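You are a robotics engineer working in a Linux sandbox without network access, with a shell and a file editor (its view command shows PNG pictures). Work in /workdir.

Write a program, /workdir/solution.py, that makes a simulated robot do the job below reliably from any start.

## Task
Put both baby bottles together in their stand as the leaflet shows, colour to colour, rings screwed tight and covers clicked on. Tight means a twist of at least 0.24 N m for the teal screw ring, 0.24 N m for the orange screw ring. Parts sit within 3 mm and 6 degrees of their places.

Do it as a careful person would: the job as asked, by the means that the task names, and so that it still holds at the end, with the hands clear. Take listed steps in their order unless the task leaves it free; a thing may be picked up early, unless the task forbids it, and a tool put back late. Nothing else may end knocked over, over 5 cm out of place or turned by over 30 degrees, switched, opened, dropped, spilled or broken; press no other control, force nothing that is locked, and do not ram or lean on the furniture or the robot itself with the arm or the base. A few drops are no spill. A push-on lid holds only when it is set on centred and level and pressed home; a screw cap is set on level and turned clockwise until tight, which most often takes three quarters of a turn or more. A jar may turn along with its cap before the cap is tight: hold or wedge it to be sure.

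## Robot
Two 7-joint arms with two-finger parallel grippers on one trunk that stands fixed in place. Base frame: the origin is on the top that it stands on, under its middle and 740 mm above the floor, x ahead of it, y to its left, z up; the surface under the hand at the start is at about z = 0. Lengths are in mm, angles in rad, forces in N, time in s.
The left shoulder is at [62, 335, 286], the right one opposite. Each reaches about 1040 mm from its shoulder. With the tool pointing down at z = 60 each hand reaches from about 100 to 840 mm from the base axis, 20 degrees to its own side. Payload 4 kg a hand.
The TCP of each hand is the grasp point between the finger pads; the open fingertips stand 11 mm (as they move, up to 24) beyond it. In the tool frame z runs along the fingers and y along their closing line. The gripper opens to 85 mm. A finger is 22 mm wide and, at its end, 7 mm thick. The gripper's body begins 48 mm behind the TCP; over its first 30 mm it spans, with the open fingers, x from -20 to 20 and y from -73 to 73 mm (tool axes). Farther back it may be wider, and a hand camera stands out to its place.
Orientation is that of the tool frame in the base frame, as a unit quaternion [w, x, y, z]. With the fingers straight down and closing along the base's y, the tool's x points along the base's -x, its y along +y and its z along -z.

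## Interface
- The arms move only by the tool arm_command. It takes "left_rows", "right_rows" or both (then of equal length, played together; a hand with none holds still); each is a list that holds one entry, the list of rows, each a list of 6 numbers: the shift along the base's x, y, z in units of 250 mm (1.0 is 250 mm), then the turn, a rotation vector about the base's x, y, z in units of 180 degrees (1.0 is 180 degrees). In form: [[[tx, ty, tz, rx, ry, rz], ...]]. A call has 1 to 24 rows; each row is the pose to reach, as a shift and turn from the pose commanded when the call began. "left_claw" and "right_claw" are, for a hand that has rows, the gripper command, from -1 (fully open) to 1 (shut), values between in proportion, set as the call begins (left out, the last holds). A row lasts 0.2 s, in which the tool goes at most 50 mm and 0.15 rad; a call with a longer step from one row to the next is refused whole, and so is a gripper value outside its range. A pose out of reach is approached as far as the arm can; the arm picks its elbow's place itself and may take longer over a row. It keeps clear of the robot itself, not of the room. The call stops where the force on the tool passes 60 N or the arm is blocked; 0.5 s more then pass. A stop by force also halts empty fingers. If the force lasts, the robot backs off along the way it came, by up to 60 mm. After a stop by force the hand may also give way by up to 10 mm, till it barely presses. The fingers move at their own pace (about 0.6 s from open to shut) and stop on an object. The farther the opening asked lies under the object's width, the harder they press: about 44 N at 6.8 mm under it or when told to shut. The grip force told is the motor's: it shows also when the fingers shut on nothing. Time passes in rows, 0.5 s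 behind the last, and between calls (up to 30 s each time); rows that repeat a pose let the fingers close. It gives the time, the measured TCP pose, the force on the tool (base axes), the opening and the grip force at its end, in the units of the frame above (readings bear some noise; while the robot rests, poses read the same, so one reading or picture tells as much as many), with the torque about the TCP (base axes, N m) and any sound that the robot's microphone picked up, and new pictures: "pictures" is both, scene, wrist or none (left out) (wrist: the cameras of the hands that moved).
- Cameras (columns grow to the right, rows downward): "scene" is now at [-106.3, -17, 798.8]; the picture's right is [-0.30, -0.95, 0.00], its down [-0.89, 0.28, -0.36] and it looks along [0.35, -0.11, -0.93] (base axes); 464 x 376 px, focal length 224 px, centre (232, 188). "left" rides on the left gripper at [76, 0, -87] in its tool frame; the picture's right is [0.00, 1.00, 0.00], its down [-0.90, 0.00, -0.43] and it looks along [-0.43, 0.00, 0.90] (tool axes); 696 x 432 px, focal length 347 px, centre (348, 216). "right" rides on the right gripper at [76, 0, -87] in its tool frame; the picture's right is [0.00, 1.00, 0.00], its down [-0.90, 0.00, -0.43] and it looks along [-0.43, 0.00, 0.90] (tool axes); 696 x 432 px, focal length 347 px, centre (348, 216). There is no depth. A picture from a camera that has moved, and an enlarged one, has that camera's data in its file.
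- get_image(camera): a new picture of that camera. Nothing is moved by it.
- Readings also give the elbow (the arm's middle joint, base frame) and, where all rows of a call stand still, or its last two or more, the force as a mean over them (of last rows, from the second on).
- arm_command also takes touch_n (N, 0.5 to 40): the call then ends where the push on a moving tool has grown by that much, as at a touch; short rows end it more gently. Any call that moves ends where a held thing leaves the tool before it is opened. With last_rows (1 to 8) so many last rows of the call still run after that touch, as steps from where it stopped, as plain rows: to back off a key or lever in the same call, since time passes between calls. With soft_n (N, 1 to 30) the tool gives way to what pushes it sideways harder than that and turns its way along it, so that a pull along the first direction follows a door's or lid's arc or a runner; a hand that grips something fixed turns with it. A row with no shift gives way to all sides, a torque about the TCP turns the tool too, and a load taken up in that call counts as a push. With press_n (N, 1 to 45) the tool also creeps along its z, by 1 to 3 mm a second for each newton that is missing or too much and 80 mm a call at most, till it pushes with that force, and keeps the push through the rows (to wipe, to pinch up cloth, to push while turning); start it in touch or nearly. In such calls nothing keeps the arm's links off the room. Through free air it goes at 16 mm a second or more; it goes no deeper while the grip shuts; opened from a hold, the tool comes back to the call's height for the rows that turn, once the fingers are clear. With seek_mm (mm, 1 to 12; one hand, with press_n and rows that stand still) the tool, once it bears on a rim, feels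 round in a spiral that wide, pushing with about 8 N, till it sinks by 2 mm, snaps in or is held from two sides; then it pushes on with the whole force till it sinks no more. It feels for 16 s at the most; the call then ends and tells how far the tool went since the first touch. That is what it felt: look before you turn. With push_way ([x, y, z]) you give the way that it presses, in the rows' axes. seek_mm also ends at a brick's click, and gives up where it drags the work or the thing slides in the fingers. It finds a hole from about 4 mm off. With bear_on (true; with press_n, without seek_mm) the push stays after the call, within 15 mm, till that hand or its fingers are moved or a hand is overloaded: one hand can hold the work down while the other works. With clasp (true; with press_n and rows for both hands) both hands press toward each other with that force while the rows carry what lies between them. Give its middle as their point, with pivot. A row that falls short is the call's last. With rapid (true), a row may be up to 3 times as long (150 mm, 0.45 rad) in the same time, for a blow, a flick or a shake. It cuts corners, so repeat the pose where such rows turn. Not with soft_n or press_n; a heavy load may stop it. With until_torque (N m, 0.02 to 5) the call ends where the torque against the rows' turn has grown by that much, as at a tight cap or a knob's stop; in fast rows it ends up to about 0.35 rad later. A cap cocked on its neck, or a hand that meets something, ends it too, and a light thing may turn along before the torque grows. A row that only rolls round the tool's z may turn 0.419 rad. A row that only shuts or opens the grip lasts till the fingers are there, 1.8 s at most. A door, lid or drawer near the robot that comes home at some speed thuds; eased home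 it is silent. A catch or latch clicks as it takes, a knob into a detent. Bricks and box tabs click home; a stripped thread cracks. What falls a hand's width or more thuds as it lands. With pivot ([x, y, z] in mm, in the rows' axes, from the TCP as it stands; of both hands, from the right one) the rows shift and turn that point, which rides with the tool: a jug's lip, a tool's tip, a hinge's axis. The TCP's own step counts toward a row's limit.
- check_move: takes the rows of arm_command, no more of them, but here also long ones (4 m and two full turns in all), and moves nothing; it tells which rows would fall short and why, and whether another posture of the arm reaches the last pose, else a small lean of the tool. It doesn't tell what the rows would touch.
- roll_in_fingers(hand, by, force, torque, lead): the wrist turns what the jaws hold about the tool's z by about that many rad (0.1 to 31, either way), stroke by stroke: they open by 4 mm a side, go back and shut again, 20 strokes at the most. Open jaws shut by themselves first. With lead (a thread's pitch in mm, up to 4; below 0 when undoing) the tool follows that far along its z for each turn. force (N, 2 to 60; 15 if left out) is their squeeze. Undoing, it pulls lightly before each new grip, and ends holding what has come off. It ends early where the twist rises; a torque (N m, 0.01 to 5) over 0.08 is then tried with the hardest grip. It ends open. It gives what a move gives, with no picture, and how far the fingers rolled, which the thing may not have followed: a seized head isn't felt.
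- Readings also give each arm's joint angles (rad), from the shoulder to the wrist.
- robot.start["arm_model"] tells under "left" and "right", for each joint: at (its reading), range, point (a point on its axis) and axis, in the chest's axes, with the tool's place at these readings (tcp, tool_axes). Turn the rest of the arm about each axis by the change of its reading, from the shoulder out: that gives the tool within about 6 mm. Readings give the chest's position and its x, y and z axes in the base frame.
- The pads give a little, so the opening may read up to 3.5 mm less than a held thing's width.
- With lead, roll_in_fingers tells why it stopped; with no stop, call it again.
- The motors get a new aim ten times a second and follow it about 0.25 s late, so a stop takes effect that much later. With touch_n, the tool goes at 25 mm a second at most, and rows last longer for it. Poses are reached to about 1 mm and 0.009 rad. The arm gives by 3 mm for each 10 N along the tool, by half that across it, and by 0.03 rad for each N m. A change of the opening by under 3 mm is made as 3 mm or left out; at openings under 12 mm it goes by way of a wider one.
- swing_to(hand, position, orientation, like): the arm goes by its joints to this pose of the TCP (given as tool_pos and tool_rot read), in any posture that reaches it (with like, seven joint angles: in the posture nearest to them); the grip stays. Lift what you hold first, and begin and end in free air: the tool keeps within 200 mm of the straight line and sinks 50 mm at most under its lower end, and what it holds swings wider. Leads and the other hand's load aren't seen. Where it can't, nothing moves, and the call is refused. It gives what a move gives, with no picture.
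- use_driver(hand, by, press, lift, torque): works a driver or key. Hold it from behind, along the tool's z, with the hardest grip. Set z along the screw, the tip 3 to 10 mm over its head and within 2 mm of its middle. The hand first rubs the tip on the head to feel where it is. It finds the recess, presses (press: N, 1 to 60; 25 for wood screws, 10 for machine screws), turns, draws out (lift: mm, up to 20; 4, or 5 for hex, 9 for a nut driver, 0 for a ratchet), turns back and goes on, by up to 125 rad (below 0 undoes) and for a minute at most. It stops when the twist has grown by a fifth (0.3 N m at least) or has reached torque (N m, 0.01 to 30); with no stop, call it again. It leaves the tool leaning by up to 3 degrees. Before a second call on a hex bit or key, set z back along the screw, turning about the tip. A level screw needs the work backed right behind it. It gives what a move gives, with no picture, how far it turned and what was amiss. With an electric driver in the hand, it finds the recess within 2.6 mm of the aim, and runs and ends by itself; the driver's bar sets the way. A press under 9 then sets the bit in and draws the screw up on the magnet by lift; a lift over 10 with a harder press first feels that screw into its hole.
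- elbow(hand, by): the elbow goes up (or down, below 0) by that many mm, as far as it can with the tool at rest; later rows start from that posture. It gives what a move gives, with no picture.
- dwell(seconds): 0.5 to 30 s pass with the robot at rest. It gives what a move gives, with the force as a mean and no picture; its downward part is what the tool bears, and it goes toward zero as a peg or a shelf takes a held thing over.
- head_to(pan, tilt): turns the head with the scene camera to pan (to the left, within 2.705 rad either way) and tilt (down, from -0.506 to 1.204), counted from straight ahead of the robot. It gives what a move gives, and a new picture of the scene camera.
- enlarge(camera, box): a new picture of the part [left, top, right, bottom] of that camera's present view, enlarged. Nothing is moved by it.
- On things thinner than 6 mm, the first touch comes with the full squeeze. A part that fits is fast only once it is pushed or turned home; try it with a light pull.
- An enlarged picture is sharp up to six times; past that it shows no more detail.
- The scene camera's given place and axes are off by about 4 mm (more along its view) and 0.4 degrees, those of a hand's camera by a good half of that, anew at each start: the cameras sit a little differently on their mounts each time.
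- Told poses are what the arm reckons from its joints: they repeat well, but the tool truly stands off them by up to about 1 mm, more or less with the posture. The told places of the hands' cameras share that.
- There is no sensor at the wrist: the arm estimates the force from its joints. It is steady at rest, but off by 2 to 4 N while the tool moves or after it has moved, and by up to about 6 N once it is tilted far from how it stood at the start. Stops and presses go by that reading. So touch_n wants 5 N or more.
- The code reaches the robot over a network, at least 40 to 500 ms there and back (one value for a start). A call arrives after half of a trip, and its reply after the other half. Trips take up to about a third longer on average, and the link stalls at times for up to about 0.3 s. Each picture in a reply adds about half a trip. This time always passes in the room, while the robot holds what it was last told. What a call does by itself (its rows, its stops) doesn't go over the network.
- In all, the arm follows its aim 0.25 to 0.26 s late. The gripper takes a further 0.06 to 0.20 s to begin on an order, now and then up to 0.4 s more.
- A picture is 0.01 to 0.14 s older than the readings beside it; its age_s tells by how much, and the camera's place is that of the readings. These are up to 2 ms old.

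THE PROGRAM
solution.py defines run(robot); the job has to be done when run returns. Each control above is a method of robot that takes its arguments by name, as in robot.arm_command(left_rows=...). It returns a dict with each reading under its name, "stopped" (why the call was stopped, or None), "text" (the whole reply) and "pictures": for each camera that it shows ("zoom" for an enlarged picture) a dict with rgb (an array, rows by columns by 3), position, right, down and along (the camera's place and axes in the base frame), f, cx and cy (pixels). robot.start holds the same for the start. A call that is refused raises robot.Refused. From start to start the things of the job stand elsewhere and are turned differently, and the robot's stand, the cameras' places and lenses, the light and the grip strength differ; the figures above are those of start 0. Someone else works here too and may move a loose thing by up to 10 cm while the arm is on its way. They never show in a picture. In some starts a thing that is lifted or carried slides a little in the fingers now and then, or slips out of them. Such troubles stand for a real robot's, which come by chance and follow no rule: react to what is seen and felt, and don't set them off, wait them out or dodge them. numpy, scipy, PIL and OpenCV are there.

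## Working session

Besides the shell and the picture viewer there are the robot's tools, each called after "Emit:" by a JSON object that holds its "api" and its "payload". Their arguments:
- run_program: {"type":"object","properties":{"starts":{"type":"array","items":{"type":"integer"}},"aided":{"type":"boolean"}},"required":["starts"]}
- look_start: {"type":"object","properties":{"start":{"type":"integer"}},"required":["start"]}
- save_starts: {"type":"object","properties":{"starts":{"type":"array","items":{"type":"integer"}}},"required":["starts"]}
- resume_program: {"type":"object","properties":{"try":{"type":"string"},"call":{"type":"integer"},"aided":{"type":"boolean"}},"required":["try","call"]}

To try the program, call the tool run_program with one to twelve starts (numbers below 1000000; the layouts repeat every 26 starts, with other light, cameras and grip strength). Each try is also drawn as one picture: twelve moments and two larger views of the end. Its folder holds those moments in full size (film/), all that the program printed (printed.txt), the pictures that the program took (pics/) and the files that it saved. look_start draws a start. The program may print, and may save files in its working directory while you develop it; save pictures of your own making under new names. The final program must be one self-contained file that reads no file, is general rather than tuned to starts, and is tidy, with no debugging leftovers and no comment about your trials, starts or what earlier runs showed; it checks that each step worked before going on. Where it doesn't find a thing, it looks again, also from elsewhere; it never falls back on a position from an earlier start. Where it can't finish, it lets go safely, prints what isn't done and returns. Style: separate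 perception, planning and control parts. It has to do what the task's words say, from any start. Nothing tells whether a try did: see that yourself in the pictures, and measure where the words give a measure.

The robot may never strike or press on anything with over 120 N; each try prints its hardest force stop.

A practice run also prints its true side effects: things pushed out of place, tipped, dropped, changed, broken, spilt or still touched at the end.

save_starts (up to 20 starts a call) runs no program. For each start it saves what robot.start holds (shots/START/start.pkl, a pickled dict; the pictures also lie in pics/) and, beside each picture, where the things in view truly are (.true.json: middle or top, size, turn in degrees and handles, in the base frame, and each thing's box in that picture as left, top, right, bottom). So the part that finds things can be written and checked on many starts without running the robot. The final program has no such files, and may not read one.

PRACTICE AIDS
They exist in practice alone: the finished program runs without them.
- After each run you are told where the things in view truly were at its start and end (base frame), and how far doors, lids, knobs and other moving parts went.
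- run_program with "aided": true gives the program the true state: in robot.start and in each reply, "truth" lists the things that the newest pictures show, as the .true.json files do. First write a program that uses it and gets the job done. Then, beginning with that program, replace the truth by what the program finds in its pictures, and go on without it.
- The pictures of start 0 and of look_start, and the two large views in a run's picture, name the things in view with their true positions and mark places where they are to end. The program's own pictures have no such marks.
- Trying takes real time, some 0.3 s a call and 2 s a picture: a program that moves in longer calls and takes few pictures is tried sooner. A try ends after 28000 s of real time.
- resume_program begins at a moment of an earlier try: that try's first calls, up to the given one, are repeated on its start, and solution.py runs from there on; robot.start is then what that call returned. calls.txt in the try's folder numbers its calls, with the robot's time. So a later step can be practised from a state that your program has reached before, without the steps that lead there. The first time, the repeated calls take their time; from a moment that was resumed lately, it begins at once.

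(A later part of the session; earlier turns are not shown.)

```bash
cd /workdir; sed -n 1,400p src/c_perception.py
```

```text
# ======================================================================================================================
# Perception: the shapes are fitted to the edges in the pictures
# ======================================================================================================================

OPPONENT = np.array([[1 / 3, 1, 0], [1 / 3, -1, -1], [1 / 3, 0, 1]])  # brightness, red over green, blue over green
BRIGHT = np.array([1.6, 0, 0])
PALENESS = (2.5, -1.5, 1.5)  # sets a tipped bottle off from wood and from the stand
GREENNESS = (0.03, -1, -1)  # sets a teat off from wood, grey and blue alike, also in the shade
CONTRASTS = {  # of each thing to the table top, in those three channels
    ("bottle", None): (0.25, -0.12, 0.1), ("vent", None): (0.2, -0.58, 0.54), ("teat", None): (0.45, -0.14, -0.08),
    ("ring", "teal"): (0.1, -0.78, 0.25), ("ring", "orange"): (0.1, 0.23, -0.5), ("stand", None): (0.0, -0.22, 0.21),
    ("cover", "teal"): (0.23, -0.48, 0.21), ("cover", "orange"): (0.22, 0.055, -0.1),
    ("holder", None): (0.8, -0.17, 0.13), ("table", None): (-0.2, 0.18, -0.08),
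}
CIRCLES = {  # bright edges on the end faces: radius (below 0 round a hole), height, x, and how far they show in colour
    "bottle": [(20, 106.3, 0, 0), (-17.9, 106.3, 0, 0)],
    "stand": [(radius, 34, x, 0) for radius in (32.5, -29.6) for x in WELLS.values()],
    "ring": [(-14.9, 20.4, 0, 1), (-21, 0, 0, 0), (26.3, 0, 0, 0)],
}

OFFSETS = np.arange(-8.0, 9)  # pixels across an edge of the model at which the picture's is sought
BLUR = 0.6  # by how much an edge may stand off from the model's
SUNK = {"bottle": 37, "vent": RIM - 1}  # the heights up to which mounted parts are inside of others

# How far a fit may move a thing: along and about the axes of a pivot.
ON_TABLE = (15, 15, 0.05, 0.001, 0.001, 0.3)
LEVEL = (10, 10, 0.02, 0.001, 0.001, 0.001)
UPRIGHT = (10, 10, 10, 0.001, 0.001, 0.001)
ASKEW = (5, 5, 5, 0.02, 0.02, 0.001)
ANY_WAY = (5, 5, 5, 0.1, 0.1, 0.1)


class View:
    """A picture with its camera."""

    def __init__(self, picture, robot=(), correction=ORIGIN):
        self.eye = np.array(picture["position"]) + correction
        self.axes = Rotation.from_matrix(np.c_[picture["right"], picture["down"], picture["along"]]).as_matrix()
        self.f, self.centre = picture["f"], np.array([picture["cx"], picture["cy"]]) - 0.5
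        self.rgb = cv2.GaussianBlur(picture["rgb"].astype(np.float32), (0, 0), 0.7)
        self.colour = cv2.transform(np.log(self.rgb + 12), OPPONENT.T)
        self.level = cv2.GaussianBlur(self.rgb, (0, 0), 5)
        self.robot = list(robot)  # convex pieces that hide what is behind them
        self.held = []  # convex pieces that are in front of all else
        self.free = np.ones(self.rgb.shape[:2], np.uint8)  # a mask of what is heeded

    def project(self, points):
        local = (points - self.eye) @ self.axes
        return np.clip(self.centre + self.f * local[..., :2] / np.maximum(local[..., 2:], 1), -30000, 30000)

    def depth(self, points):
        return (points - self.eye) @ self.axes[:, 2]

    def covered(self, pieces, margin=0):
        """A mask of the outlines of convex pieces."""
        mask = np.zeros(self.rgb.shape[:2], np.uint8)
        for piece in pieces:
            ahead = self.depth(piece) - 10
            front, back, share = piece[ahead > 0, None], piece[ahead <= 0], ahead[ahead > 0, None, None]
            if len(front):
                cut = front + (back - front) * share / (share - ahead[ahead <= 0, None])
                hull = cv2.convexHull(self.project(np.r_[front[:, 0], cut.reshape(-1, 3)]).round().astype(np.int32))
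                cv2.fillConvexPoly(mask, hull, 1)
                cv2.polylines(mask, [hull], True, 1, 2 * margin + 1)
        return mask

    def without(self, things=(), before=None, blanks=()):
        """This view less the blanks, and less what the robot and the things hide if they are nearer than a point."""
        pieces = self.robot + [piece for thing in things for piece in thing.pieces()]
        if before is not None:
            pieces = [piece for piece in pieces if self.range(piece.mean(axis=0)) < self.range(before)]
        view = copy(self)
        view.free = self.free & (1 - self.covered(self.held + pieces, 2)) & (1 - self.covered(blanks, 3))
        return view

    def shows(self, pixels):
        inside = np.all((pixels > 2) & (pixels < np.array(self.free.shape[::-1]) - 3), axis=-1)
        return inside & (self.read(self.free, pixels) > 0)

    def frames(self, thing):
        """Whether a thing is wholly in front of the camera and some of it in the picture."""
        return self.depth(np.concatenate(thing.pieces())).min() > 15 and self.covered(thing.pieces()).sum() > 100

    def range(self, point):
        return np.linalg.norm(point - self.eye)

    def read(self, image, pixels):
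        """The values of an image at the pixels, which are 0 outside of it."""
        grid = pixels.astype(np.float32).reshape(len(pixels), -1, 2)
        return cv2.remap(image, grid, None, cv2.INTER_LINEAR).reshape(pixels.shape[:-1] + image.shape[2:])


def mosaic(tiles):
    """Joins enlarged pictures of one view."""
    f = tiles[0]["f"]
    scales = [f / tile["f"] for tile in tiles]
    corners = np.array([-scale * np.array([tile["cx"], tile["cy"]]) for tile, scale in zip(tiles, scales)])
    origin = corners.min(axis=0)
    size = (corners.max(axis=0) - origin + tiles[0]["rgb"].shape[1::-1]).astype(int)
    rgb = np.zeros((size[1], size[0], 3), np.uint8)
    for tile, scale, corner in zip(tiles, scales, corners):
        warp = np.c_[scale * np.eye(2), corner - origin + (scale - 1) / 2]
        cv2.warpAffine(tile["rgb"], warp, tuple(size), rgb, borderMode=cv2.BORDER_TRANSPARENT)
    return {**tiles[0], "rgb": rgb, "cx": -origin[0], "cy": -origin[1]}


def windows(view, table):
    """The parts of the picture that, enlarged, show the table in enough detail."""
    mask = view.covered([np.r_[piece, piece + 60 * Z] for piece in table.pieces()])
    left, top, width, height = cv2.boundingRect(mask)
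    size = (np.array(mask.shape[::-1]) * view.f / 680).astype(int)
    xs, ys = (np.linspace(start, start + max(0, span - step), int(span / (step - 2)) + 1).astype(int)
              for start, span, step in zip((left, top), (width, height), size))
    return [(x, y, x + size[0], y + size[1]) for x in xs for y in ys
            if mask[y:y + size[1], x:x + size[0]].mean() > 0.02]


def model(kind, colour):
    return Thing(kind, resting(kind, np.eye(4)), colour)


def contrast(thing):
    return np.array(CONTRASTS.get((thing.kind, thing.colour)) or CONTRASTS[thing.kind, None])


def tint(thing):
    """The weights that make a change of colour 1 if it is the thing's contrast."""
    weights = contrast(thing) / np.square([0.35, 0.06, 0.06])
    if thing.kind == "teat" or (thing.kind == "bottle" and tilt_of(thing.pose) > 0.5):
        weights = np.array(GREENNESS if thing.kind == "teat" else PALENESS)
    return weights / (weights @ contrast(thing))


class Outline:
    """Points on the edges that a thing shows, with their normals in the picture and the change of colour there."""

    def __init__(self, view, thing):
        self.view, pieces = view, thing.pieces()
        spacing = np.linalg.norm(np.ptp(np.concatenate(pieces), axis=0)) / 45
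        loops = [piece[cv2.convexHull(view.project(piece).astype(np.float32), returnPoints=False)[:, 0]]
                 for piece in pieces]
        hulls = [self.sides(loop) for loop in loops]
        found = []
        for loop, hull in zip(loops, hulls):
            points, normals = self.walk(loop, spacing)
            outer = np.ones(len(points), bool)
            for inward, offsets in (other for other in hulls if other is not hull):
                outer &= (view.project(points) @ inward.T - offsets).max(axis=1) > 0.7
            found.append((points[outer], normals[outer], np.tile(tint(thing), (outer.sum(), 1))))
        outer = sum(len(points) for points, _, _ in found)
        for radius, height, x, share in CIRCLES.get(thing.kind, ()):
            loop, face = apply(thing.pose, circle(abs(radius), height, x)), 1 if height else -1
            if face * unit(view.eye - loop[0]) @ thing.pose[:3, 2] > 0.25:
                points, normals = self.walk(loop[::-face], spacing)
                tints = np.tile(share * tint(thing) + BRIGHT, (len(points), 1))
                found.append((points, normals * np.sign(radius), tints))
        points, normals, tints = (np.concatenate(column) for column in zip(*found))
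        bare = points[:, 2] > (SUNK.get(thing.kind, 0) if thing.well else -np.inf)
        self.points, self.normals, self.tints = points[bare], normals[bare], tints[bare]
        blur = np.where((np.flatnonzero(bare) < outer) & (thing.kind == "bottle"), 3.0, BLUR)
        self.halves = np.maximum(1.1, blur * view.f / view.range(thing.middle()))

    def sides(self, loop):
        """The outward normals and the offsets of a convex loop's sides in the picture."""
        pixels = self.view.project(loop)
        normals = unit((np.roll(pixels, -1, axis=0) - pixels) @ [[0, -1], [1, 0]])
        return normals, (normals * pixels).sum(axis=1)

    def walk(self, loop, spacing):
        steps = np.roll(loop, -1, axis=0) - loop
        lengths = np.linalg.norm(np.cross(steps, unit(loop - self.view.eye)), axis=1)
        ends = np.cumsum(lengths)
        at = np.arange(spacing / 2, ends[-1], spacing)
        side = np.searchsorted(ends, at)
        return loop[side] + steps[side] * (1 - (ends[side] - at) / lengths[side])[:, None], self.sides(loop)[0][side]

    def steps(self, pixels, half=0.0):
        """How strongly the colour changes as it should, across the edges at pixels of the shape (points, places, 2)."""
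        across = (np.maximum(half, self.halves)[:, None] * self.normals)[:, None]
        change = self.view.read(self.view.rgb, pixels - across) - self.view.read(self.view.rgb, pixels + across)
        change /= self.view.read(self.view.level, pixels) + 12
        return np.maximum(np.einsum("npc,nc->np", change, self.tints @ OPPONENT.T), 0)


@dataclass
class Match:
    pose: np.ndarray
    score: float  # the share of the edges in sight that the picture bears out
    shown: float  # the share of the edges that are in sight

    def holds(self):
        return self.shown > 0.25 and self.score > 0.46 + 0.2 * max(0, 1 - self.shown / 0.6)

    def fails(self):
        return self.shown > 0.5 and not self.holds()

    def worth(self):
        return self.score * min(1, self.shown + 0.35)


def scan(views, thing, shifts):
    """The best matches of a thing on a grid of shifts."""
    flat, steps, sight = shifts.reshape(-1, 3), [], []
    spacing = np.linalg.norm(flat[1] - flat[0])
    for view in views:
        outline = Outline(view, thing)
        pixels = view.project(outline.points[:, None] + flat)
        steps.append(outline.steps(pixels, 0.6 * spacing * view.f / view.range(thing.middle())))
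        sight.append(view.shows(pixels))
    steps, sight = np.concatenate(steps), np.concatenate(sight)
    sums = (np.minimum(steps / 0.6, 1) * sight).sum(axis=0)
    scores = sums / (sight.sum(axis=0) + 0.15 * len(sight)) - 0.03 * np.linalg.norm(flat, axis=1) / np.abs(flat).max()
    peaks = np.flatnonzero(scores == ndimage.maximum_filter(scores.reshape(shifts.shape[:-1]), 3).ravel())
    best = peaks[np.argsort(-scores[peaks])[:3]]
    return [Match(moved(thing.pose, flat[i]), scores[i], sight[:, i].mean()) for i in best]


def probe(view, thing):
    """Points on a thing's edges; whether they are in sight; the steps of colour across them, at the OFFSETS; and by how
    many pixels each moves outward for a shift along each axis."""
    outline = Outline(view, thing)
    pixels = view.project(outline.points)
    sight = view.shows(pixels)
    steps = outline.steps(pixels[:, None] + OFFSETS[:, None] * outline.normals[:, None]) * sight[:, None]
    rays = np.c_[outline.normals, -((pixels - view.centre) * outline.normals).sum(axis=1) / view.f]
    pulls = (rays * view.f / np.maximum(view.depth(outline.points), 1)[:, None]) @ view.axes.T
    return outline.points, sight, steps, pulls


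def fit(views, thing, slack, pivot=None):
    """Draws a thing onto the edges next to its own."""
    pivot = frame(thing.middle()) if pivot is None else pivot
    local, change, prior = np.linalg.inv(pivot) @ thing.pose, np.zeros(6), 1 / np.square(slack)
    for spread in (3.5, 2.5, 2, 1.5, 1.2, 1.2, 1.2, 0):
        pose = pivot @ frame(change[:3], Rotation.from_rotvec(change[3:]).as_matrix()) @ local
        probes = [probe(view, replace(thing, pose=pose)) for view in views]
        points, sight, steps, pulls = map(np.concatenate, zip(*probes))
        if not spread or sight.sum() < 8:
            return Match(pose, np.minimum(steps[:, OFFSETS == 0] / 0.35, 1).sum() / max(8, sight.sum()), sight.mean())
        votes = steps**2 * np.exp(-OFFSETS**2 / (2 * spread**2))
        misses = votes @ OFFSETS / (votes.sum(axis=1) + 1e-6)
        weights = np.minimum(votes.sum(axis=1) / 0.2, 1) / (1 + (misses / spread)**2) * 150 * len(views) / len(points)
        pulls, arms = pulls @ pivot[:3, :3], (points - pivot[:3, 3]) @ pivot[:3, :3] - change[:3]
        jac = np.c_[pulls, np.cross(arms, pulls)]
        change += np.linalg.solve((jac.T * weights) @ jac + np.diag(prior), jac.T @ (weights * misses) - prior * change)


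def best_fit(views, thing, poses, slack, pivot=None):
    matches = [fit(views, replace(thing, pose=pose), slack, pivot) for pose in poses]
    return max(matches, key=Match.worth, default=Match(thing.pose, 0, 0))


def leaders(matches, count):
    """The poses of the best matches."""
    matches = sorted(matches, key=Match.worth, reverse=True)[:count]
    return [match.pose for match in matches if match.worth() >= 0.8 * matches[0].worth()]


def locate(views, thing, poses, reach, slack, pivot=None):
    """The best match of a thing near one of the poses. It is sought within reach, level or in the pivot's x-z plane."""
    pixel = views[0].range(Thing(thing.kind, poses[0]).middle()) / views[0].f
    poses = [pose for pose in poses if all(view.frames(Thing(thing.kind, pose)) for view in views)]
    while poses and reach > 2.2 * pixel:
        step = max(reach / 7.01, min(1.5 * pixel, reach / 2.01))
        shifts = plane_grid(ORIGIN, reach, step)
        shifts = shifts if pivot is None else shifts[..., [0, 2, 1]] @ pivot[:3, :3].T
        matches = [match for pose in poses for match in scan(views, replace(thing, pose=pose), shifts)]
        poses, reach = leaders(matches, 4), step
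    return best_fit(views, thing, poses, slack, pivot)


def plane_grid(centre, half, step):
    ticks = step * np.arange(-(half // step), half // step + 1)
    x, y = np.meshgrid(centre[0] + ticks, centre[1] + ticks)
    return np.stack([x, y, np.zeros_like(x)], axis=-1)


def wood_votes(view):
    """An image that is 1 where the picture has the colour of the table top, -1 where not, and 0 where it is hidden."""
    red, free = np.log((view.rgb[..., 0] + 1) / (view.rgb[..., 1] + 1)), view.without().free
    pixels = view.project(plane_grid((300, 0), 250, 10))
    wood, room = np.median(view.read(red, pixels)[view.read(free, pixels) > 0]), np.percentile(red, 45)
    return np.where(red > (wood + room) / 2, 1, -1).astype(np.float32) * free


def find_table(view, votes):
    """The table, with x along its length."""
    def best(angles, step):
        found = []
        for angle in angles:
            pose = turn(Z, angle)
            grid = apply(pose, plane_grid(450 * pose[0, :3], 1100, step))
            weighted = view.read(votes, view.project(grid)) / np.maximum(view.depth(grid) / 1000, 0.5)**3
            size = (round(TABLE[0] / step), round(TABLE[1] / step))
            sums = cv2.boxFilter(weighted, -1, size, borderType=cv2.BORDER_CONSTANT)
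            found.append((sums.max(), angle, frame(grid.reshape(-1, 3)[np.argmax(sums)]) @ pose))
        return max(found, key=lambda option: option[0])[1:]

    angle, _ = best(np.radians(np.arange(0, 180, 5)), 20)
    return Thing("table", best(angle + np.radians(np.arange(-4, 4.1, 0.5)), 5)[1])


def find_leaflet(view, votes, table):
    """The leaflet, where it best explains what covers the table top."""
    gains = np.where(votes > 0, -1, -votes * view.covered(table.pieces()))

    def gain(place):
        leaflet = Thing("leaflet", table.pose @ frame([*place[:2], 0]) @ turn(Z, place[2] + np.pi * (place[1] < 0)))
        return (view.covered(leaflet.pieces()) * gains).sum(), tuple(place), leaflet

    best = max(gain((x, y, 0)) for x in range(-400, 401, 50) for y in (-300, -240, -180, 180, 240, 300))
    for step in (24, 12, 12, 6):
        ticks = np.array([-step, 0, step])
        best = max(gain(place) for place in best[1] + box(ticks, ticks, ticks / 200))
    return best[2]


class TableMap:
    """The table top as a view shows it from near enough, in its contrast to the bare wood."""
    STEP = 4

    def __init__(self, view, table, known):
        x, y = np.meshgrid(*(np.arange(-length / 2 + 10, length / 2 - 10, self.STEP) for length in TABLE))
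        self.view, self.points = view, apply(table.pose, np.stack([x, y, 0 * x], axis=-1))
        pixels, ranges = view.project(self.points), np.linalg.norm(self.points - view.eye, axis=-1)
        self.open = (ranges < 2.3 * min(view.f, view.eye[2])) & view.without(known).shows(pixels)
        colour = view.read(view.colour, pixels)
        self.wood = np.median(colour[self.open], axis=0) if self.open.any() else ORIGIN
        self.contrast = colour - self.wood

    def spots(self, thing):
        """The places where the thing's colour stands out most from what is round it, at the height of its middle."""
        size = extent(thing.kind)[:2].min()
        heights = relief(likeness(self.contrast, thing), self.open, size / self.STEP)
        peaks = (heights > 0.13) & (heights == ndimage.maximum_filter(heights, int(size / self.STEP)))
        points = self.points[peaks][np.argsort(-heights[peaks])[:10]]
        return points + (self.view.eye - points) * thing.middle()[2] / self.view.eye[2]


def unlikeness(seen, usual):
    spread = 0.02 + 0.3 * np.linalg.norm(usual[1:])
    return np.linalg.norm((seen - usual) / (0.45, spread, spread), axis=-1)


def likeness(seen, thing):
    """About 1 where a contrast to the table top is that of a thing."""
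    return np.clip(seen @ tint(thing), -1.5, 1.5) * (unlikeness(seen, contrast(thing)) < 4)


def relief(image, mask, size):
    """How far patches of about a size stand out from what is round them."""
    def smoothed(spread):
        sums, weights = (cv2.GaussianBlur((values * mask).astype(np.float32), (0, 0), spread) for values in (image, 1))
        return sums / (weights + 0.05)
    return (smoothed(0.3 * size) - smoothed(size)) * mask


def star_colour(inside):
    """The colour of a bottle's stars, from the colours within its outline; None if they do not tell."""
    _, teal, orange = np.median(inside, axis=0) - np.percentile(inside, 1, axis=0)
    return "teal" if teal > max(0.13, 1.2 * orange) else "orange" if orange > max(0.24, 2.8 * teal) else None


def reversed_ends(view, stand):
    """Whether the stand's plate plainly shows its fuller corners at what is thought to be its rounder end."""
    corners = view.project(apply(stand.pose, box((-81, 81), (-33, 33), (3,))))
    sight = (view.shows(corners) & (view.read(view.covered(stand.pieces()[1:], 1), corners) == 0)).reshape(2, 2)
    chroma = contrast(stand) * (0, 1, 1)
    plate = (view.read(view.colour, corners) @ chroma / (chroma @ chroma)).reshape(2, 2)
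    if sight.any(axis=1).all(): SEEN.append(('ends', round(plate[1, sight[1]].mean() - plate[0, sight[0]].mean(), 2)))
    return sight.any(axis=1).all() and plate[1, sight[1]].mean() - plate[0, sight[0]].mean() > 0.4


def identify(views, thing, spot, tilt):
    """The best match at a spot of a thing that lies at a tilt."""
    count = 24 if thing.kind == "stand" or 0 < tilt < 3 else 1
    poses = [resting(thing.kind, turn(Z, heading) @ turn(Y, tilt)) for heading in np.arange(count) * 2 * np.pi / count]
    poses = [moved(pose, (spot - Thing(thing.kind, pose).middle()) * (1, 1, 0)) for pose in poses]
    return locate(views, replace(thing, pose=poses[0]), poses, max(20, 0.3 * extent(thing.kind).max()), ON_TABLE)


def discover(view, table, known, wanted):
    """Things of the wanted kinds that a view shows lying as usual on the table, the surest first. Some may overlap."""
    top, found = TableMap(view, table, known), []
    sorts = [(thing.kind, thing.colour if thing.kind != "bottle" else None) for thing in wanted]
    for kind, colour in dict.fromkeys(sorts):
        for spot in top.spots(model(kind, colour)):
            clear = view.without(known, spot)
            match = identify([clear], Thing(kind, None, colour), spot, RESTS[kind][0])
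            thing = Thing(kind, match.pose, colour)
            inside = view.colour[(view.covered(thing.pieces()) & clear.free) > 0]
            if match.holds() and len(inside):
                off_colour = unlikeness(np.median(inside, axis=0) - top.wood, contrast(thing))
                thing.colour = star_colour(inside) if kind == "bottle" else colour
                starred = kind == "bottle" and thing.colour is not None
                merit = match.worth() - 0.2 * max(0, off_colour - 0.8) + 0.1 * starred
                LOG.append((thing, match, True, off_colour, merit))
                if merit > 0.58:
                    found.append((merit, thing))
    return [thing for _, thing in sorted(found, key=lambda pair: -pair[0])]
```

```bash
cd /workdir; sed -n 401,660p src/c_perception.py
```

```text
def hints(views, thing, centre):
    """The places round a point at which several views show a thing's colour, the plainest first."""
    grid = plane_grid(centre, 200, 8) + np.arange(10, 150, 8)[:, None, None, None] * Z
    votes = []
    for view in views:
        pixels = view.project(grid)
        sight = view.shows(pixels)
        wood = np.median(view.read(view.colour, pixels[0])[sight[0]], axis=0) if sight[0].any() else ORIGIN
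        shade = likeness(view.colour - wood, thing)
        size = extent(thing.kind)[0] * view.f / view.range(centre)
        votes.append(np.where(sight, np.sqrt(view.read(relief(shade, view.free, size), pixels).clip(0)), 0.15))
    votes = np.prod(votes, axis=0)**(1 / len(views))
    peaks = (votes > 0.27) & (votes == ndimage.maximum_filter(votes, 7))
    SEEN.append(np.sort(votes[peaks])[::-1][:4].round(2))
    return grid[peaks][np.argsort(-votes[peaks])]


def any_pose(views, thing, spot):
    """The best match of a thing near a spot, whichever way it is turned and whatever bears it."""
    def matches(poses, count, step):
        heights = np.arange(-count, count + 1)[:, None, None, None] * step
        shifts = plane_grid(ORIGIN, (count + 0.5) * step, step) + heights * Z
        return [match for pose in poses for match in scan(views, replace(thing, pose=pose), shifts)
                if lowest(thing.kind, match.pose) > -1.5 * step]

    inward, step = frame(-Thing(thing.kind, np.eye(4)).middle()), max(5, extent(thing.kind).max() / 12)
    poses = leaders(matches([along(spot, axis) @ inward for axis in DIRECTIONS], 4, step), 16)
    for share in (0.7, 0.45, 0.25):
        tips = [np.linalg.inv(inward) @ turn(axis, 0.36 * share) @ inward for axis in circle(1, 0, count=6)]
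        tipped = [pose @ tip for pose in poses for tip in tips + [np.eye(4)]]
        poses = leaders(matches(tipped, 2, share * step), int(16 * share))
    return best_fit(views, thing, poses, ANY_WAY)


def recognise(views, thing, spot, others):
    """The best match of a thing near a spot. It is taken to lie on the table unless it plainly leans on something."""
    def possible(match, solid):
        return match if overlap(replace(thing, pose=match.pose), solid) < 8 else Match(match.pose, 0, 0)

    flat = max((possible(identify(views, thing, spot, tilt), others) for tilt in RESTS[thing.kind]), key=Match.worth)
    if flat.worth() > 0.92:
        return flat
    propped = possible(any_pose(views, thing, spot), [other for other in others if other.kind != "stand"])
    SEEN.append(('flat/propped', round(flat.worth(), 2), round(tilt_of(flat.pose), 2), round(propped.worth(), 2), round(tilt_of(propped.pose), 2)))
    return propped if propped.worth() > flat.worth() + 0.08 else flat


def has_colour(views, thing, table):
    """Whether what the views show within a thing's outline has its colour."""
    insides = [(view, view.colour[(view.covered(thing.pieces()) & view.free) > 0]) for view in views]
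    insides = [(view, inside) for view, inside in insides if len(inside) > 30]
    if thing.kind == "bottle":
        return {star_colour(inside) for _, inside in insides} - {None} == {thing.colour}
    return any(unlikeness(np.median(inside, axis=0) - TableMap(view, table, ()).wood, contrast(thing)) < 1.3
               for view, inside in insides)


def weigh(view, thing, match, doubt):
    """Weighs a match against a thing's known place and its doubt. Gives the new pose and the new doubt.

    A view tells less the farther and the flatter it looks; a place far from the known one is taken as it is."""
    ray, shift = thing.middle() - view.eye, (replace(thing, pose=match.pose).middle() - thing.middle())[:2]
    spread = 0.006 * np.linalg.norm(ray) / min(1, match.shown + 0.3)
    noise = spread**2 * (np.eye(2) + np.outer(ray[:2], ray[:2]) / (ray[2]**2 + 100))
    trust = np.linalg.inv(doubt + noise)
    if shift @ trust @ shift > 16:
        return match.pose, noise
    gain = doubt @ trust
    pose = moved(match.pose, np.r_[gain @ shift - shift, 0]) if np.trace(gain) > 0.3 else thing.pose
    return pose, gain @ noise + 0.5 * np.eye(2)


class Eyes:
    """Keeps the world in line with the pictures."""

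    def __init__(self, world):
        self.world = world
        self.corrections = {"left": ORIGIN, "right": ORIGIN}  # of the hand cameras' places, in the tool frame

    def hand_view(self, picture, robot, side, tool, width):
        view = View(picture, robot, tool[:3, :3] @ self.corrections[side])
        view.held = [apply(tool, piece) for piece in finger_pieces(width)]
        return view

    def calibrate(self, side, thing, views, tools):
        """Corrects a hand camera's place so that a thing, seen as the wrist rolls, stands still and on the table."""
        matches = [locate([self.onto(view, thing)], thing, [thing.pose], 12, UPRIGHT) for view in views]
        seen = np.concatenate([match.pose[:3, 3] for match in matches])
        terms = np.concatenate([np.c_[np.eye(3)[:, :2], -tool[:3, :3]] for tool in tools])
        solution = np.linalg.lstsq(terms, seen, rcond=None)[0]
        plain = all(match.score > 0.7 and match.shown > 0.6 for match in matches)
        good = plain and np.abs(terms @ solution - seen).max() < 1.5
        DEBUG('calibrate', side, thing, solution.round(2), (terms @ solution - seen).round(2), [(round(m.score, 2), round(m.shown, 2)) for m in matches])
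        if good:
            self.corrections[side] = self.corrections[side] + solution[2:]
        return good

    def room(self, view):
        """Finds the table and the leaflet. The table stands in a corner: behind the leaflet and on its right."""
        votes = wood_votes(view)
        table = find_table(view, votes)
        leaflet = find_leaflet(view, votes, table)
        for _ in range(2):
            table.pose = fit([view.without([leaflet])], table, (30, 30, 0.1, 0.001, 0.001, 0.03)).pose
        self.world.things = [leaflet] + [thing for thing in self.world.things if thing.kind != "leaflet"]
        self.world.table, facing = table, leaflet.pose[:3, 0] + leaflet.pose[:3, 1]
        self.world.edges = [(normal, table.pose[:3, 3] @ normal + length / 2, normal @ facing > 0)
                            for axis, length in zip(table.pose[:3, :2].T, TABLE) for normal in (axis, -axis)]

    def onto(self, view, thing):
        """A view less all that hides a thing or can be taken for it."""
        others = [other for other in self.world.things if other is not thing
                  and not (thing.well and other.well == thing.well and other.kind in ("bottle", "vent"))]
        alike = [piece for other in others for piece in other.pieces()
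                 if (thing.kind, other.kind, other.colour) == ("cover", "ring", thing.colour)
                 or (thing.well and (thing.kind, other.kind) == ("bottle", "leaflet"))]
        return view.without(others, thing.middle(), alike)

    def refit(self, view, thing):
        """Seeks a thing where it is thought to be, and close by if the view does not plainly show it there."""
        if view.range(thing.middle()) > 2 * view.f or not view.frames(thing):
            return Match(thing.pose, 0, 0)
        spins_freely = thing.kind != "stand" and abs(thing.pose[2, 2]) > 0.99
        view, slack = self.onto(view, thing), LEVEL if thing.well or spins_freely else ON_TABLE
        match = fit([view], thing, slack)
        if match.shown > 0.2 and match.score < 0.9:
            other = locate([view], thing, [thing.pose], 12 if thing.well else 20, slack)
            match = other if other.holds() and other.score > match.score + (0.15 if thing.well else 0) else match
        if thing.kind == "stand" and match.holds() and not any(other.well for other in self.world.things):
            match.pose = match.pose @ turn(Z, np.pi * reversed_ends(view, replace(thing, pose=match.pose)))
        SEEN.append((str(thing), thing.well, round(match.score, 2), round(match.shown, 2), round(distance(match.pose, thing.pose), 1)))
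        return match

    def note(self, view, thing, match):
        pose, thing.doubt = weigh(view, thing, match, thing.doubt)
        self.world.move(thing, pose)

    def review(self, view):
        """Measures the things on the table anew and seeks the lost ones. Gives those that the view shows."""
        seen = []
        for thing in [thing for thing in self.world.things if thing.kind in RESTS and not thing.well]:
            match = self.refit(view, thing)
            if match.holds():
                self.note(view, thing, match)
                seen.append(thing)
            elif match.fails():
                self.world.lose(thing)
        while self.world.lost and (found := self.retrieve(view)):
            seen += found
        for well in COLOURS if self.world.all("stand") and self.world.upset else ():
            self.retrieve_seated(view, well)
        return seen

    def retrieve_seated(self, view, well):
        """Takes a lost part back into the world if the view shows it set on a well's bottle."""
        stack = self.world.mounted(well)
        for thing in self.world.missing():
            if (thing.kind,) == ORDER[len(stack):len(stack) + 1] and thing.colour in (None, well):
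                seat = self.world.seat(thing.kind, well)
                part = replace(thing, pose=seat, well=well)
                poses = [seat] + [frame([*seat[:2, 3], RING_TIGHT])] * (thing.kind == "ring")
                match = locate([self.onto(view, part)], part, poses, 5, LEVEL)
                SEEN.append(('seated? ' + str(part), round(match.score, 2), round(match.shown, 2)))
                if match.score > 0.7 and match.shown > 0.5 and view.range(part.middle()) < view.f:
                    self.world.regain(thing, frame([*seat[:2, 3], match.pose[2, 3]]))
                    thing.well = well
                    return

    def examine(self, views, part, place):
        """Takes a lost part back into the world if several views of a place show it, whichever way it lies.

        Otherwise gives the spot that is most worth another look, if there is one."""
        things, sought = self.world.things, model(part.kind, part.colour)
        alike = [piece for thing in things for piece in thing.pieces()
                 if thing.kind in ("leaflet", "bottle") or likeness(contrast(thing), sought) > 0.3]
        spots = hints([view.without(blanks=alike) for view in views], sought, place * (1, 1, 0))[:2]
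        for spot in spots:
            clear = [view.without(things, spot) for view in views if view.frames(Thing(part.kind, frame(spot)))]
            match = recognise(clear, part, spot, things) if len(clear) > 1 else Match(part.pose, 0, 0)
            SEEN.append(('examine ' + str(part), spot.round(), round(match.score, 2), round(match.shown, 2), round(tilt_of(match.pose), 2)))
            plain = match.shown > 0.45 and match.score > 0.6
            if plain and has_colour(clear, replace(part, pose=match.pose), self.world.table):
                self.world.regain(part, match.pose)
                part.doubt = 2.0**2 * np.eye(2)
                return None
        return spots[0] if len(spots) else None

    def retrieve(self, view):
        """Takes lost things that the view shows back into the world. One view does not tell how a tipped part lies."""
        world, found, taken = self.world, [], view.covered([])
        wanted = [thing for thing in world.lost if not thing.well and not (world.upset and thing.kind in ORDER)]
        for new in discover(view, world.table, world.things, wanted):
            mask = view.covered(new.pieces())
            alike = [thing for thing in wanted
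                     if thing not in found and thing.kind == new.kind and new.colour in (None, thing.colour)]
            if len({thing.colour for thing in alike}) == 1 and (mask & taken).sum() < 0.1 * mask.sum():
                found.append(min(alike, key=lambda thing: distance(thing.pose, new.pose)))
                world.regain(found[-1], new.pose)
                taken |= mask
        return found

    def on_stand(self, view, well):
        """Measures anew where a well and what it holds stand. Gives False if the view shows that something is gone."""
        world, stand = self.world, self.world.all("stand")[0]
        base = self.refit(view, stand)
        if base.holds():
            self.note(view, stand, base)
        tops = {colour: self.refit(view, world.mounted(colour)[-1]) for colour in COLOURS if world.mounted(colour)}
        for colour, match in tops.items():
            bottle, top = world.mounted(colour)[0], world.mounted(colour)[-1]
            if match.holds():
                pose, bottle.doubt = weigh(view, top, match, bottle.doubt)
                world.shift_stack(colour, (pose - top.pose)[:3, 3])
                world.follow_stacks()
        if not tops.get(well, base).fails():
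            return True
        if base.fails() or not any(match.holds() for match in (base, *tops.values())):
            world.lose(stand)
        elif world.mounted(well)[-1].kind == "bottle":
            return True
        else:
            world.lose(world.mounted(well)[-1])
        self.review(view)
        return False

    def in_hand(self, view, part, tool, width):
        """Measures a held part, which may have slid in the fingers. Gives False if the view shows that it is not there.

        A slide along the line of sight changes the picture little, so it has to show more plainly than one across.
        In a level view a part may not stand out from the room."""
        narrowed = min(1, (width + 0.5) / FITTINGS[part.kind].width) if part.kind in SOFT else 1
        squeeze = tool @ np.diag([1, narrowed, 1, 1]) @ np.linalg.inv(tool)
        held, clear = replace(part, pose=squeeze @ part.pose), [self.onto(view, part)]
        still = fit(clear, held, (2, 1, 0.02, 0.001, 0.001, 0.001), tool)
        slid = locate(clear, held, [held.pose], 12, (5, 1, 5, 0.001, 0.001, 0.001), tool)
        ray = unit(held.middle() - view.eye)
        margin = 0.1 + 0.2 * (unit((slid.pose - still.pose)[:3, 3]) @ ray)**2
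        match = slid if slid.score > still.score + margin * (distance(still.pose, held.pose) < 2) else still
        SEEN.append(('held ' + str(part), match is slid, round(still.score, 2), round(slid.score, 2), round(match.shown, 2), round(distance(still.pose, held.pose), 1), round(distance(slid.pose, still.pose), 1)))
        if match.holds():
            part.pose = match.pose @ np.linalg.inv(held.pose) @ part.pose
        view.held += part.pieces()
        return match.score > 0.4 or match.shown < 0.5 or ray[2] > -0.4

    def set_on(self, view, part):
        """Looks how a mounted part sits, and notes it if it is askew. Gives False if it is not there."""
        clear = [self.onto(view, part)]
        right = fit(clear, part, LEVEL)
        SEEN.append(('set ' + str(part), round(right.score, 2), round(right.shown, 2), (right.pose - part.pose)[:3, 3].round(1).tolist()))
        if not right.fails() or part.kind in SUNK:
            return not right.fails()
        other = locate(clear, part, [moved(part.pose, rise * Z) for rise in (-5, 0, 7)], 8, ASKEW)
        SEEN.append(('other', round(other.score, 2), (other.pose - part.pose)[:3, 3].round(1).tolist(), round(tilt_of(other.pose), 2)))
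        if other.holds():
            part.pose = other.pose
        return other.holds()
```

```bash
cd /workdir; sed -n 1,340p src/d_planning.py
```

```text
# ======================================================================================================================
# Planning: arm model, clearance, paths and grasps
# ======================================================================================================================

DOWN = frame(ORIGIN, np.diag([-1.0, 1, -1]))  # the fingers straight down
SPINS = np.linspace(0, 2 * np.pi, 24, endpoint=False)
CAMERA = np.array([76.0, 0, -87])  # in the tool frame
HOVER = 70  # how far the hand stands back to look at what it is about to reach for
SWEEP = 0.24  # how far a ring is turned in one stroke while the other hand holds the bottle


class ArmModel:
    """Kinematics of one arm, for many postures at once."""

    def __init__(self, model, chest):
        rot, shift, points, axes = np.eye(3), np.array(chest, float), [], []
        for at, point, axis in zip(model["at"], np.array(model["point"]), unit(model["axis"])):
            points.append(rot @ point + shift)
            axes.append(rot @ axis)
            back = rot_about(axis, -at)
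            shift = shift + rot @ (point - back @ point)
            rot = rot @ back
        self.points, self.axes = np.array(points), np.array(axes)
        self.tcp = rot @ model["tcp"] + shift
        self.tool = Rotation.from_matrix(rot @ np.array(model["tool_axes"]).T).as_matrix()
        self.low, self.high = np.array(model["range"]).T
        self.signs = np.sign(self.axes.sum(axis=1))
        self.shoulder = np.r_[self.points[0, :2], self.points[1, 2]]
        self.upper, self.fore, self.hand = np.diff(np.r_[self.points[[1, 3, 5], 2], self.tcp[2]])

    def forward(self, q):
        """The tool poses, and a point on each joint's axis with that axis."""
        q = np.atleast_2d(q)
        rot, shift = np.tile(np.eye(3), (len(q), 1, 1)), np.zeros((len(q), 3))
        points, axes = np.empty((len(q), 7, 3)), np.empty((len(q), 7, 3))
        for j in range(7):
            points[:, j] = rot @ self.points[j] + shift
            axes[:, j] = rot @ self.axes[j]
            rot = rot @ rot_about(self.axes[j], q[:, j])
            shift = points[:, j] - rot @ self.points[j]
        return frame(rot @ self.tcp + shift, rot @ self.tool), points, axes

    def follow(self, q, goal, rounds=4):
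        """The postures next to q that reach the goals, and by how much they miss them."""
        q = np.array(np.atleast_2d(q))
        for left in range(rounds, -1, -1):
            tool, points, axes = self.forward(q)
            twist = np.cross(tool[:, :3, :3], goal[..., :3, :3], axis=-2).sum(axis=-1) / 2
            miss = np.c_[goal[..., :3, 3] - tool[:, :3, 3], 300 * twist]
            if left:
                jac = np.concatenate([np.cross(axes, tool[:, None, :3, 3] - points), 300 * axes], axis=2)
                gram = jac.transpose(0, 2, 1) @ jac + 60 * np.eye(6)
                q += np.clip((jac @ np.linalg.solve(gram, miss[..., None]))[..., 0], -0.3, 0.3)
        return q, np.linalg.norm(miss, axis=1)

    def postures(self, goals, swivels=(0, -0.45, 0.45, -0.9, 0.9)):
        """Postures that reach the goals with the elbow swivelled from its highest place, with their goals' indices."""
        line = goals[:, :3, 3] - self.hand * goals[:, :3, 2] - self.shoulder
        far = np.linalg.norm(line, axis=1)
        bend = np.arccos(np.clip((far**2 - self.upper**2 - self.fore**2) / (2 * self.upper * self.fore), -1, 1))
        near = np.flatnonzero((bend > 0.2) & (bend < self.high[3]))
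        index, swivel, back, flip = (g.ravel() for g in np.meshgrid(near, swivels, (1, -1), (1, -1), indexing="ij"))
        line, far, bend = line[index], far[index], bend[index]
        out = unit(line)
        up = unit(Z - out[:, 2:] * out)
        lift = np.arcsin(self.fore * np.sin(bend) / far)[:, None]
        side = np.cos(swivel)[:, None] * up + np.sin(swivel)[:, None] * np.cross(out, up)
        upper = np.cos(lift) * out + np.sin(lift) * side
        q1, q2 = np.arctan2(back * upper[:, 1], back * upper[:, 0]), back * np.arccos(np.clip(upper[:, 2], -1, 1))
        rot = rot_about(Z, q1) @ rot_about(Y, q2)
        fore = np.einsum("nji,nj->ni", rot, line - self.upper * upper)
        q3 = np.arctan2(fore[:, 1], fore[:, 0])
        m = (rot @ rot_about(Z, q3) @ rot_about(Y, bend)).transpose(0, 2, 1) @ goals[index, :3, :3] @ self.tool.T
        q5, q6 = np.arctan2(flip * m[:, 1, 2], flip * m[:, 0, 2]), flip * np.arccos(np.clip(m[:, 2, 2], -1, 1))
        q7 = np.arctan2(flip * m[:, 2, 1], -flip * m[:, 2, 0])
        q = np.c_[q1, q2, q3, bend, q5, q6, q7] * self.signs
        keep = (self.room(q) > 0.03) & (np.abs(q1) < 2.4) & (np.abs(q3) < 2.2)
        index = index[keep]
        q, miss = self.follow(q[keep], goals[index])
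        return index[miss < 1], q[miss < 1]

    def room(self, q):
        """The least angle that any joint has left to its end."""
        return np.minimum(q - self.low, self.high - q).min(axis=-1)

    def awkwardness(self, q):
        """Grows near the joints' ends and near postures in which a straight move needs fast joints."""
        def under(limit, value):
            return np.maximum(0, 1 - value / limit)
        return 3 * under(0.45, self.room(q)) + 2 * under(0.7, q[:, 3]) + 2 * under(0.45, np.abs(q[:, 5]))

    def balls(self, q, hand):
        """Centres and radii of balls that cover the upper arm (4), the forearm (5) and the given hand."""
        tool, points, _ = self.forward(q)
        shoulder, elbow, wrist = (points[:, j, None] for j in (1, 3, 5))
        upper = shoulder + np.array([0.3, 0.53, 0.77, 1])[:, None] * (elbow - shoulder)
        fore = elbow + np.linspace(0.2, 1, 5)[:, None] * (wrist - elbow)
        centres = np.concatenate([upper, fore, apply(tool, hand[:, :3])], axis=1)
        return centres, np.r_[56, 56, 56, 63, 54, 52, 50, 50, 55, hand[:, 3]]

    def pieces(self, q):
        """Convex pieces that cover the arm, from its column to the fingertips."""
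        centres, radii = self.balls(q, np.array([(0, 0, -250, 48), (0, 0, -140, 60), (0, 0, -80, 80), (0, 0, 0, 55.0)]))
        return sleeve(np.r_[[self.shoulder * (1, 1, 0), self.shoulder], centres[0]], np.r_[55, 55, radii])


class Solid:
    """A convex obstacle, with the gap that close work needs from it and the gap that a path should keep."""

    def __init__(self, points, radius=0.0, rot=np.eye(3), need=3.0, wish=35.0):
        self.normals = DIRECTIONS @ rot.T
        self.offsets = (points @ self.normals.T).max(axis=0) + radius
        self.centre = (points.min(axis=0) + points.max(axis=0)) / 2
        self.size = np.linalg.norm(points - self.centre, axis=1).max() + radius
        self.need, self.wish = need, wish

    @classmethod
    def rod(cls, start, end, radius, need):
        rot = along(start, np.subtract(end, start))[:3, :3]
        return cls(np.array([start, end], float), radius, rot, need, need + 20)

    def gaps(self, centres, radii):
        offset = centres - self.centre
        gaps = np.sqrt(np.einsum("nsi,nsi->ns", offset, offset)) - self.size - radii
        rows, columns = np.nonzero(gaps < self.wish + 10)
        gaps[rows, columns] = (centres[rows, columns] @ self.normals.T - self.offsets).max(axis=1) - radii[columns]
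        return gaps.min(axis=1)


@dataclass
class Wall:
    """All that lies beyond a plane."""
    normal: np.ndarray
    offset: float
    need: float
    wish: float

    def gaps(self, centres, radii):
        return (self.offset - centres @ self.normal - radii).min(axis=1)


MAST = [Solid(lathe((52, 0), (52, 35)), need=10, wish=30), Solid(box((-130, 72), (-30, 30), (35, 115)), need=12),
        Solid.rod((0, 0, 100), (-150, 0, 700), 28, 25), Solid.rod((-150, 0, 800), (-150, 0, 830), 110, 25)]


def hand_balls(width, load=None):
    """Balls that cover the hand, and points of the load, which is a thing whose pose is in the tool frame."""
    balls = gripper_pieces(width)
    if load:
        points = np.concatenate(load.pieces())[::8]
        balls.append(np.c_[points, np.zeros(len(points))])
    return np.concatenate(balls)


class Space:
    """The free space of one arm."""

    def __init__(self, arm, world, other, other_q, close=(), absent=()):
        """The hand may brush the things in close; those in absent are left out."""
        self.arm = arm
        self.solids = [Wall(-Z, 0, 0.3, 170 if world.missing() else 120)] + MAST
        self.solids += [Wall(normal, offset, 5, 25) for normal, offset, walled in world.edges if walled]
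        for thing in world.obstacles():
            if thing not in absent:
                need = -2.5 if thing in close else 12 if thing.kind == "leaflet" else 3
                self.solids += [Solid(piece, rot=thing.pose[:3, :3], need=need) for piece in thing.pieces()]
        self.column = Solid.rod(arm.shoulder * (1, 1, 0), arm.shoulder, 55, 12)
        self.solids.append(Solid.rod(other.shoulder * (1, 1, 0), other.shoulder, 60, 15))
        tool, points, _ = (value[0] for value in other.forward(other_q))
        joints = [other.shoulder, points[3], points[5], backed(tool, 195)[:3, 3]]
        self.solids += [Solid.rod(a, b, radius, 15) for a, b, radius in zip(joints, joints[1:], (62, 56, 50))]
        *fingers, body = gripper_pieces(66)
        self.solids += [Solid(apply(tool, group[:, :3]), group[:, 3].max(), tool[:3, :3], 6, 20)
                        for group in fingers + list(body[:, None])]
        self.need = np.array([solid.need for solid in self.solids] + [self.column.need, 12])
        self.wish = np.array([solid.wish for solid in self.solids] + [self.column.wish, 30])

    def gaps(self, q, hand):
        """For each posture, the gaps to all obstacles and to the arm itself."""
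        centres, radii = self.arm.balls(q, hand)
        own = np.linalg.norm(centres[:, :3, None] - centres[:, None, 9:], axis=3) - radii[:3, None] - radii[9:]
        gaps = [solid.gaps(centres, radii) for solid in self.solids]
        return np.stack(gaps + [self.column.gaps(centres[:, 5:], radii[5:]), own.min(axis=(1, 2))], axis=1)

    def spare(self, q, hand):
        """The least gap beyond what is needed, the table aside, or below 0 where the arm meets something."""
        spare = self.gaps(q, hand) - self.need
        return np.where(spare[:, 0] < 0, spare[:, 0], spare[:, 1:].min(axis=1))

    def hand_fits(self, tools, hand):
        centres = apply(tools, hand[:, :3])
        return np.all([solid.gaps(centres, hand[:, 3]) > solid.need for solid in self.solids], axis=0)

    def track(self, q, starts, goals, hand):
        """Follows straight moves of the tool. Gives the last postures and a cost, which is infinite where it fails."""
        q, cost = q.copy(), np.zeros(len(q))
        shift = goals[:, :3, 3] - starts[:, :3, 3]
        steps = int(np.linalg.norm(shift, axis=1).max(initial=0) // 36) + 1
        for step in range(1, steps + 1):
            live = np.flatnonzero(np.isfinite(cost))
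            after, miss = self.arm.follow(q[live], moved(goals[live], shift[live] * (step / steps - 1)), 3)
            smooth = (miss < 1.5) & (np.abs(after - q[live]).max(axis=1, initial=0) < 0.45)
            cost[live] = np.maximum(cost[live], np.where(smooth, self.cost(after, hand), np.inf))
            q[live] = after
        return q, cost

    def cost(self, q, hand):
        spare = self.spare(q, hand)
        cost = self.arm.awkwardness(q) + 2 * np.maximum(0, 1 - spare / 15)
        return np.where((spare > 0) & (self.arm.room(q) > 0.07), cost, np.inf)

    def options(self, tools, hand, ways):
        """Postures at the tool poses from which each way, a list of (poses, hand), can be followed.

        Gives the index of the pose, the cost, and the postures at the end of each way."""
        fits = np.flatnonzero(self.hand_fits(tools, hand))
        index, q = self.arm.postures(tools[fits])
        index, ends = fits[index], []
        cost = self.cost(q, hand)
        for way in ways:
            starts, end = tools, q
            for goals, way_hand in way:
                keep = np.isfinite(cost)
                index, cost, q, end, ends = index[keep], cost[keep], q[keep], end[keep], [e[keep] for e in ends]
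                end, way_cost = self.track(end, starts[index], goals[index], way_hand)
                cost, starts = np.maximum(cost, way_cost), goals
            ends.append(end)
        keep = np.isfinite(cost)
        cost = cost + 0.3 * np.abs(q[:, 2])
        return index[keep], cost[keep], [end[keep] for end in ends]

    def path(self, start, goal, hand, rng):
        """Postures between which the joints can move in straight lines from start to goal, or None."""
        at_ends = self.gaps(np.array([start, goal]), hand).min(axis=0)
        for wish in (self.wish, (self.wish + self.need) / 2):
            limit = np.minimum(wish, at_ends - np.clip(0.25 * (at_ends - self.need), 1.5, None))

            def advance(a, b):
                """The farthest free posture on the line from a to b."""
                steps = np.linspace(a, b, int(np.abs(b - a) @ (40, 40, 30, 30, 18, 18, 6) / 1.5) + 2)
                blocked = np.flatnonzero((self.gaps(steps[1:], hand) < limit).any(axis=1))
                return steps[blocked[0]] if len(blocked) else b

            way = self.connect(start, goal, advance, rng)
            if way:
                return self.shorten(way, advance, rng)
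        return None

    def connect(self, start, goal, advance, rng):
        """Grows a tree of postures from each end until the two meet."""
        if advance(start, goal) is goal:
            return [start, goal]
        trees = [[start]], [[goal]]
        for attempt in range(250):
            own, other = trees[attempt % 2], trees[1 - attempt % 2]
            aim = start + rng.random() * (goal - start) + rng.normal(0, 0.3 + attempt / 200, 7)
            aim[1] *= rng.random()
            aim = np.clip(aim, self.arm.low + 0.15, self.arm.high - 0.15)
            branch = min(own, key=lambda b: np.abs(b[-1] - aim).sum())
            new = branch[-1] + 0.85 * (advance(branch[-1], aim) - branch[-1])
            if np.abs(new - branch[-1]).max() > 0.05:
                own.append(branch + [new])
                meet = min(other, key=lambda b: np.abs(b[-1] - new).sum())
                if advance(meet[-1], new) is new:
                    way = own[-1] + meet[::-1]
                    return way if own is trees[0] else way[::-1]
        return None

    def shorten(self, way, advance, rng):
        def free(a, b):
            return advance(a, b) is b
        for _ in range(12):
            for i in range(len(way) - 2, 0, -1):
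                before, after = way[i - 1], way[i + 1]
                nearer = way[i] + (before + rng.random() * (after - before) - way[i]) * rng.uniform(0.2, 0.6, 7)
                if free(before, after):
                    del way[i]
                elif free(before, nearer) and free(nearer, after):
                    way[i] = nearer
        return [q for a, b in zip(way, way[1:]) for q in self.split(a, b)]

    def split(self, a, b):
        """Cuts a joint move into swings in which the tool keeps near a straight line."""
        places = self.arm.forward(np.linspace(a, b, 13))[0][:, :3, 3]
        stray = np.linalg.norm(places - np.linspace(places[0], places[-1], 13), axis=1).max()
        if stray < 130 and places[:, 2].min() > places[[0, -1], 2].min() - 25:
            return [b]
        return self.split(a, (a + b) / 2) + self.split((a + b) / 2, b)


@dataclass
class Grasp:
    side: str
    tool: np.ndarray  # the tool's pose in the part's frame, as the part lies
    hold: np.ndarray  # the part's pose in the tool frame, once it is held
    opening: float
    squeeze: float
    posture: np.ndarray = None  # at the hover pose
    lifted: np.ndarray = None  # the posture after the lift
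    lift: float = 0.0
    cost: float = 0.0
    key: tuple = ()
    shove: np.ndarray = None  # a shift over the table that takes the place of the lift


@dataclass
class Reach:
    side: str
    poses: list  # of the tool, from outside to the grasp
    outside: np.ndarray  # the posture at the first pose
    there: np.ndarray  # and at the last
    cost: float


def pinch(height, width, lean, spin=0.0, depth=5):
    """The tool's pose in a part's frame, with the lowest point of the pads at the given height."""
    corner = (11 - depth) * np.clip(-lean / 0.45, -1, 1)
    drop = depth * np.cos(lean) + (11 - abs(corner)) * abs(np.sin(lean))
    from_axis = frame([-corner, 0, depth - finger_tip(width)])
    return frame((height + drop) * Z) @ turn(Z, spin) @ turn(Y, lean) @ DOWN @ from_axis


def release_pose(seat, kind, hold):
    """Where a held part is let go: on its seat, but for a vent as far above it as keeps the fingers off the rim."""
    tips = apply(seat @ np.linalg.inv(hold), box((-11, 11), (0,), (finger_tip(FITTINGS[kind].width),)))
    return moved(seat, max(0, RIM + 1.5 - tips[:, 2].min()) * Z) if kind == "vent" else seat


def lays(kind, hold):
    """The poses at the origin in which a part so held can be laid on the table, the best first."""
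    leans = np.linspace(-1.3, 1.3, 131)
    poses = turn(Y, leans) @ DOWN @ hold
    misses = [np.abs(np.arccos(np.clip(poses[:, 2, 2], -1, 1)) - rest) + 0.03 * np.abs(leans) for rest in RESTS[kind]]
    return [resting(kind, poses[np.argmin(miss)]) for miss in misses if miss.min() < 0.15]


class Planner:
    """Chooses hands, grasps and postures. It moves nothing."""

    def __init__(self, arms, world, postures):
```

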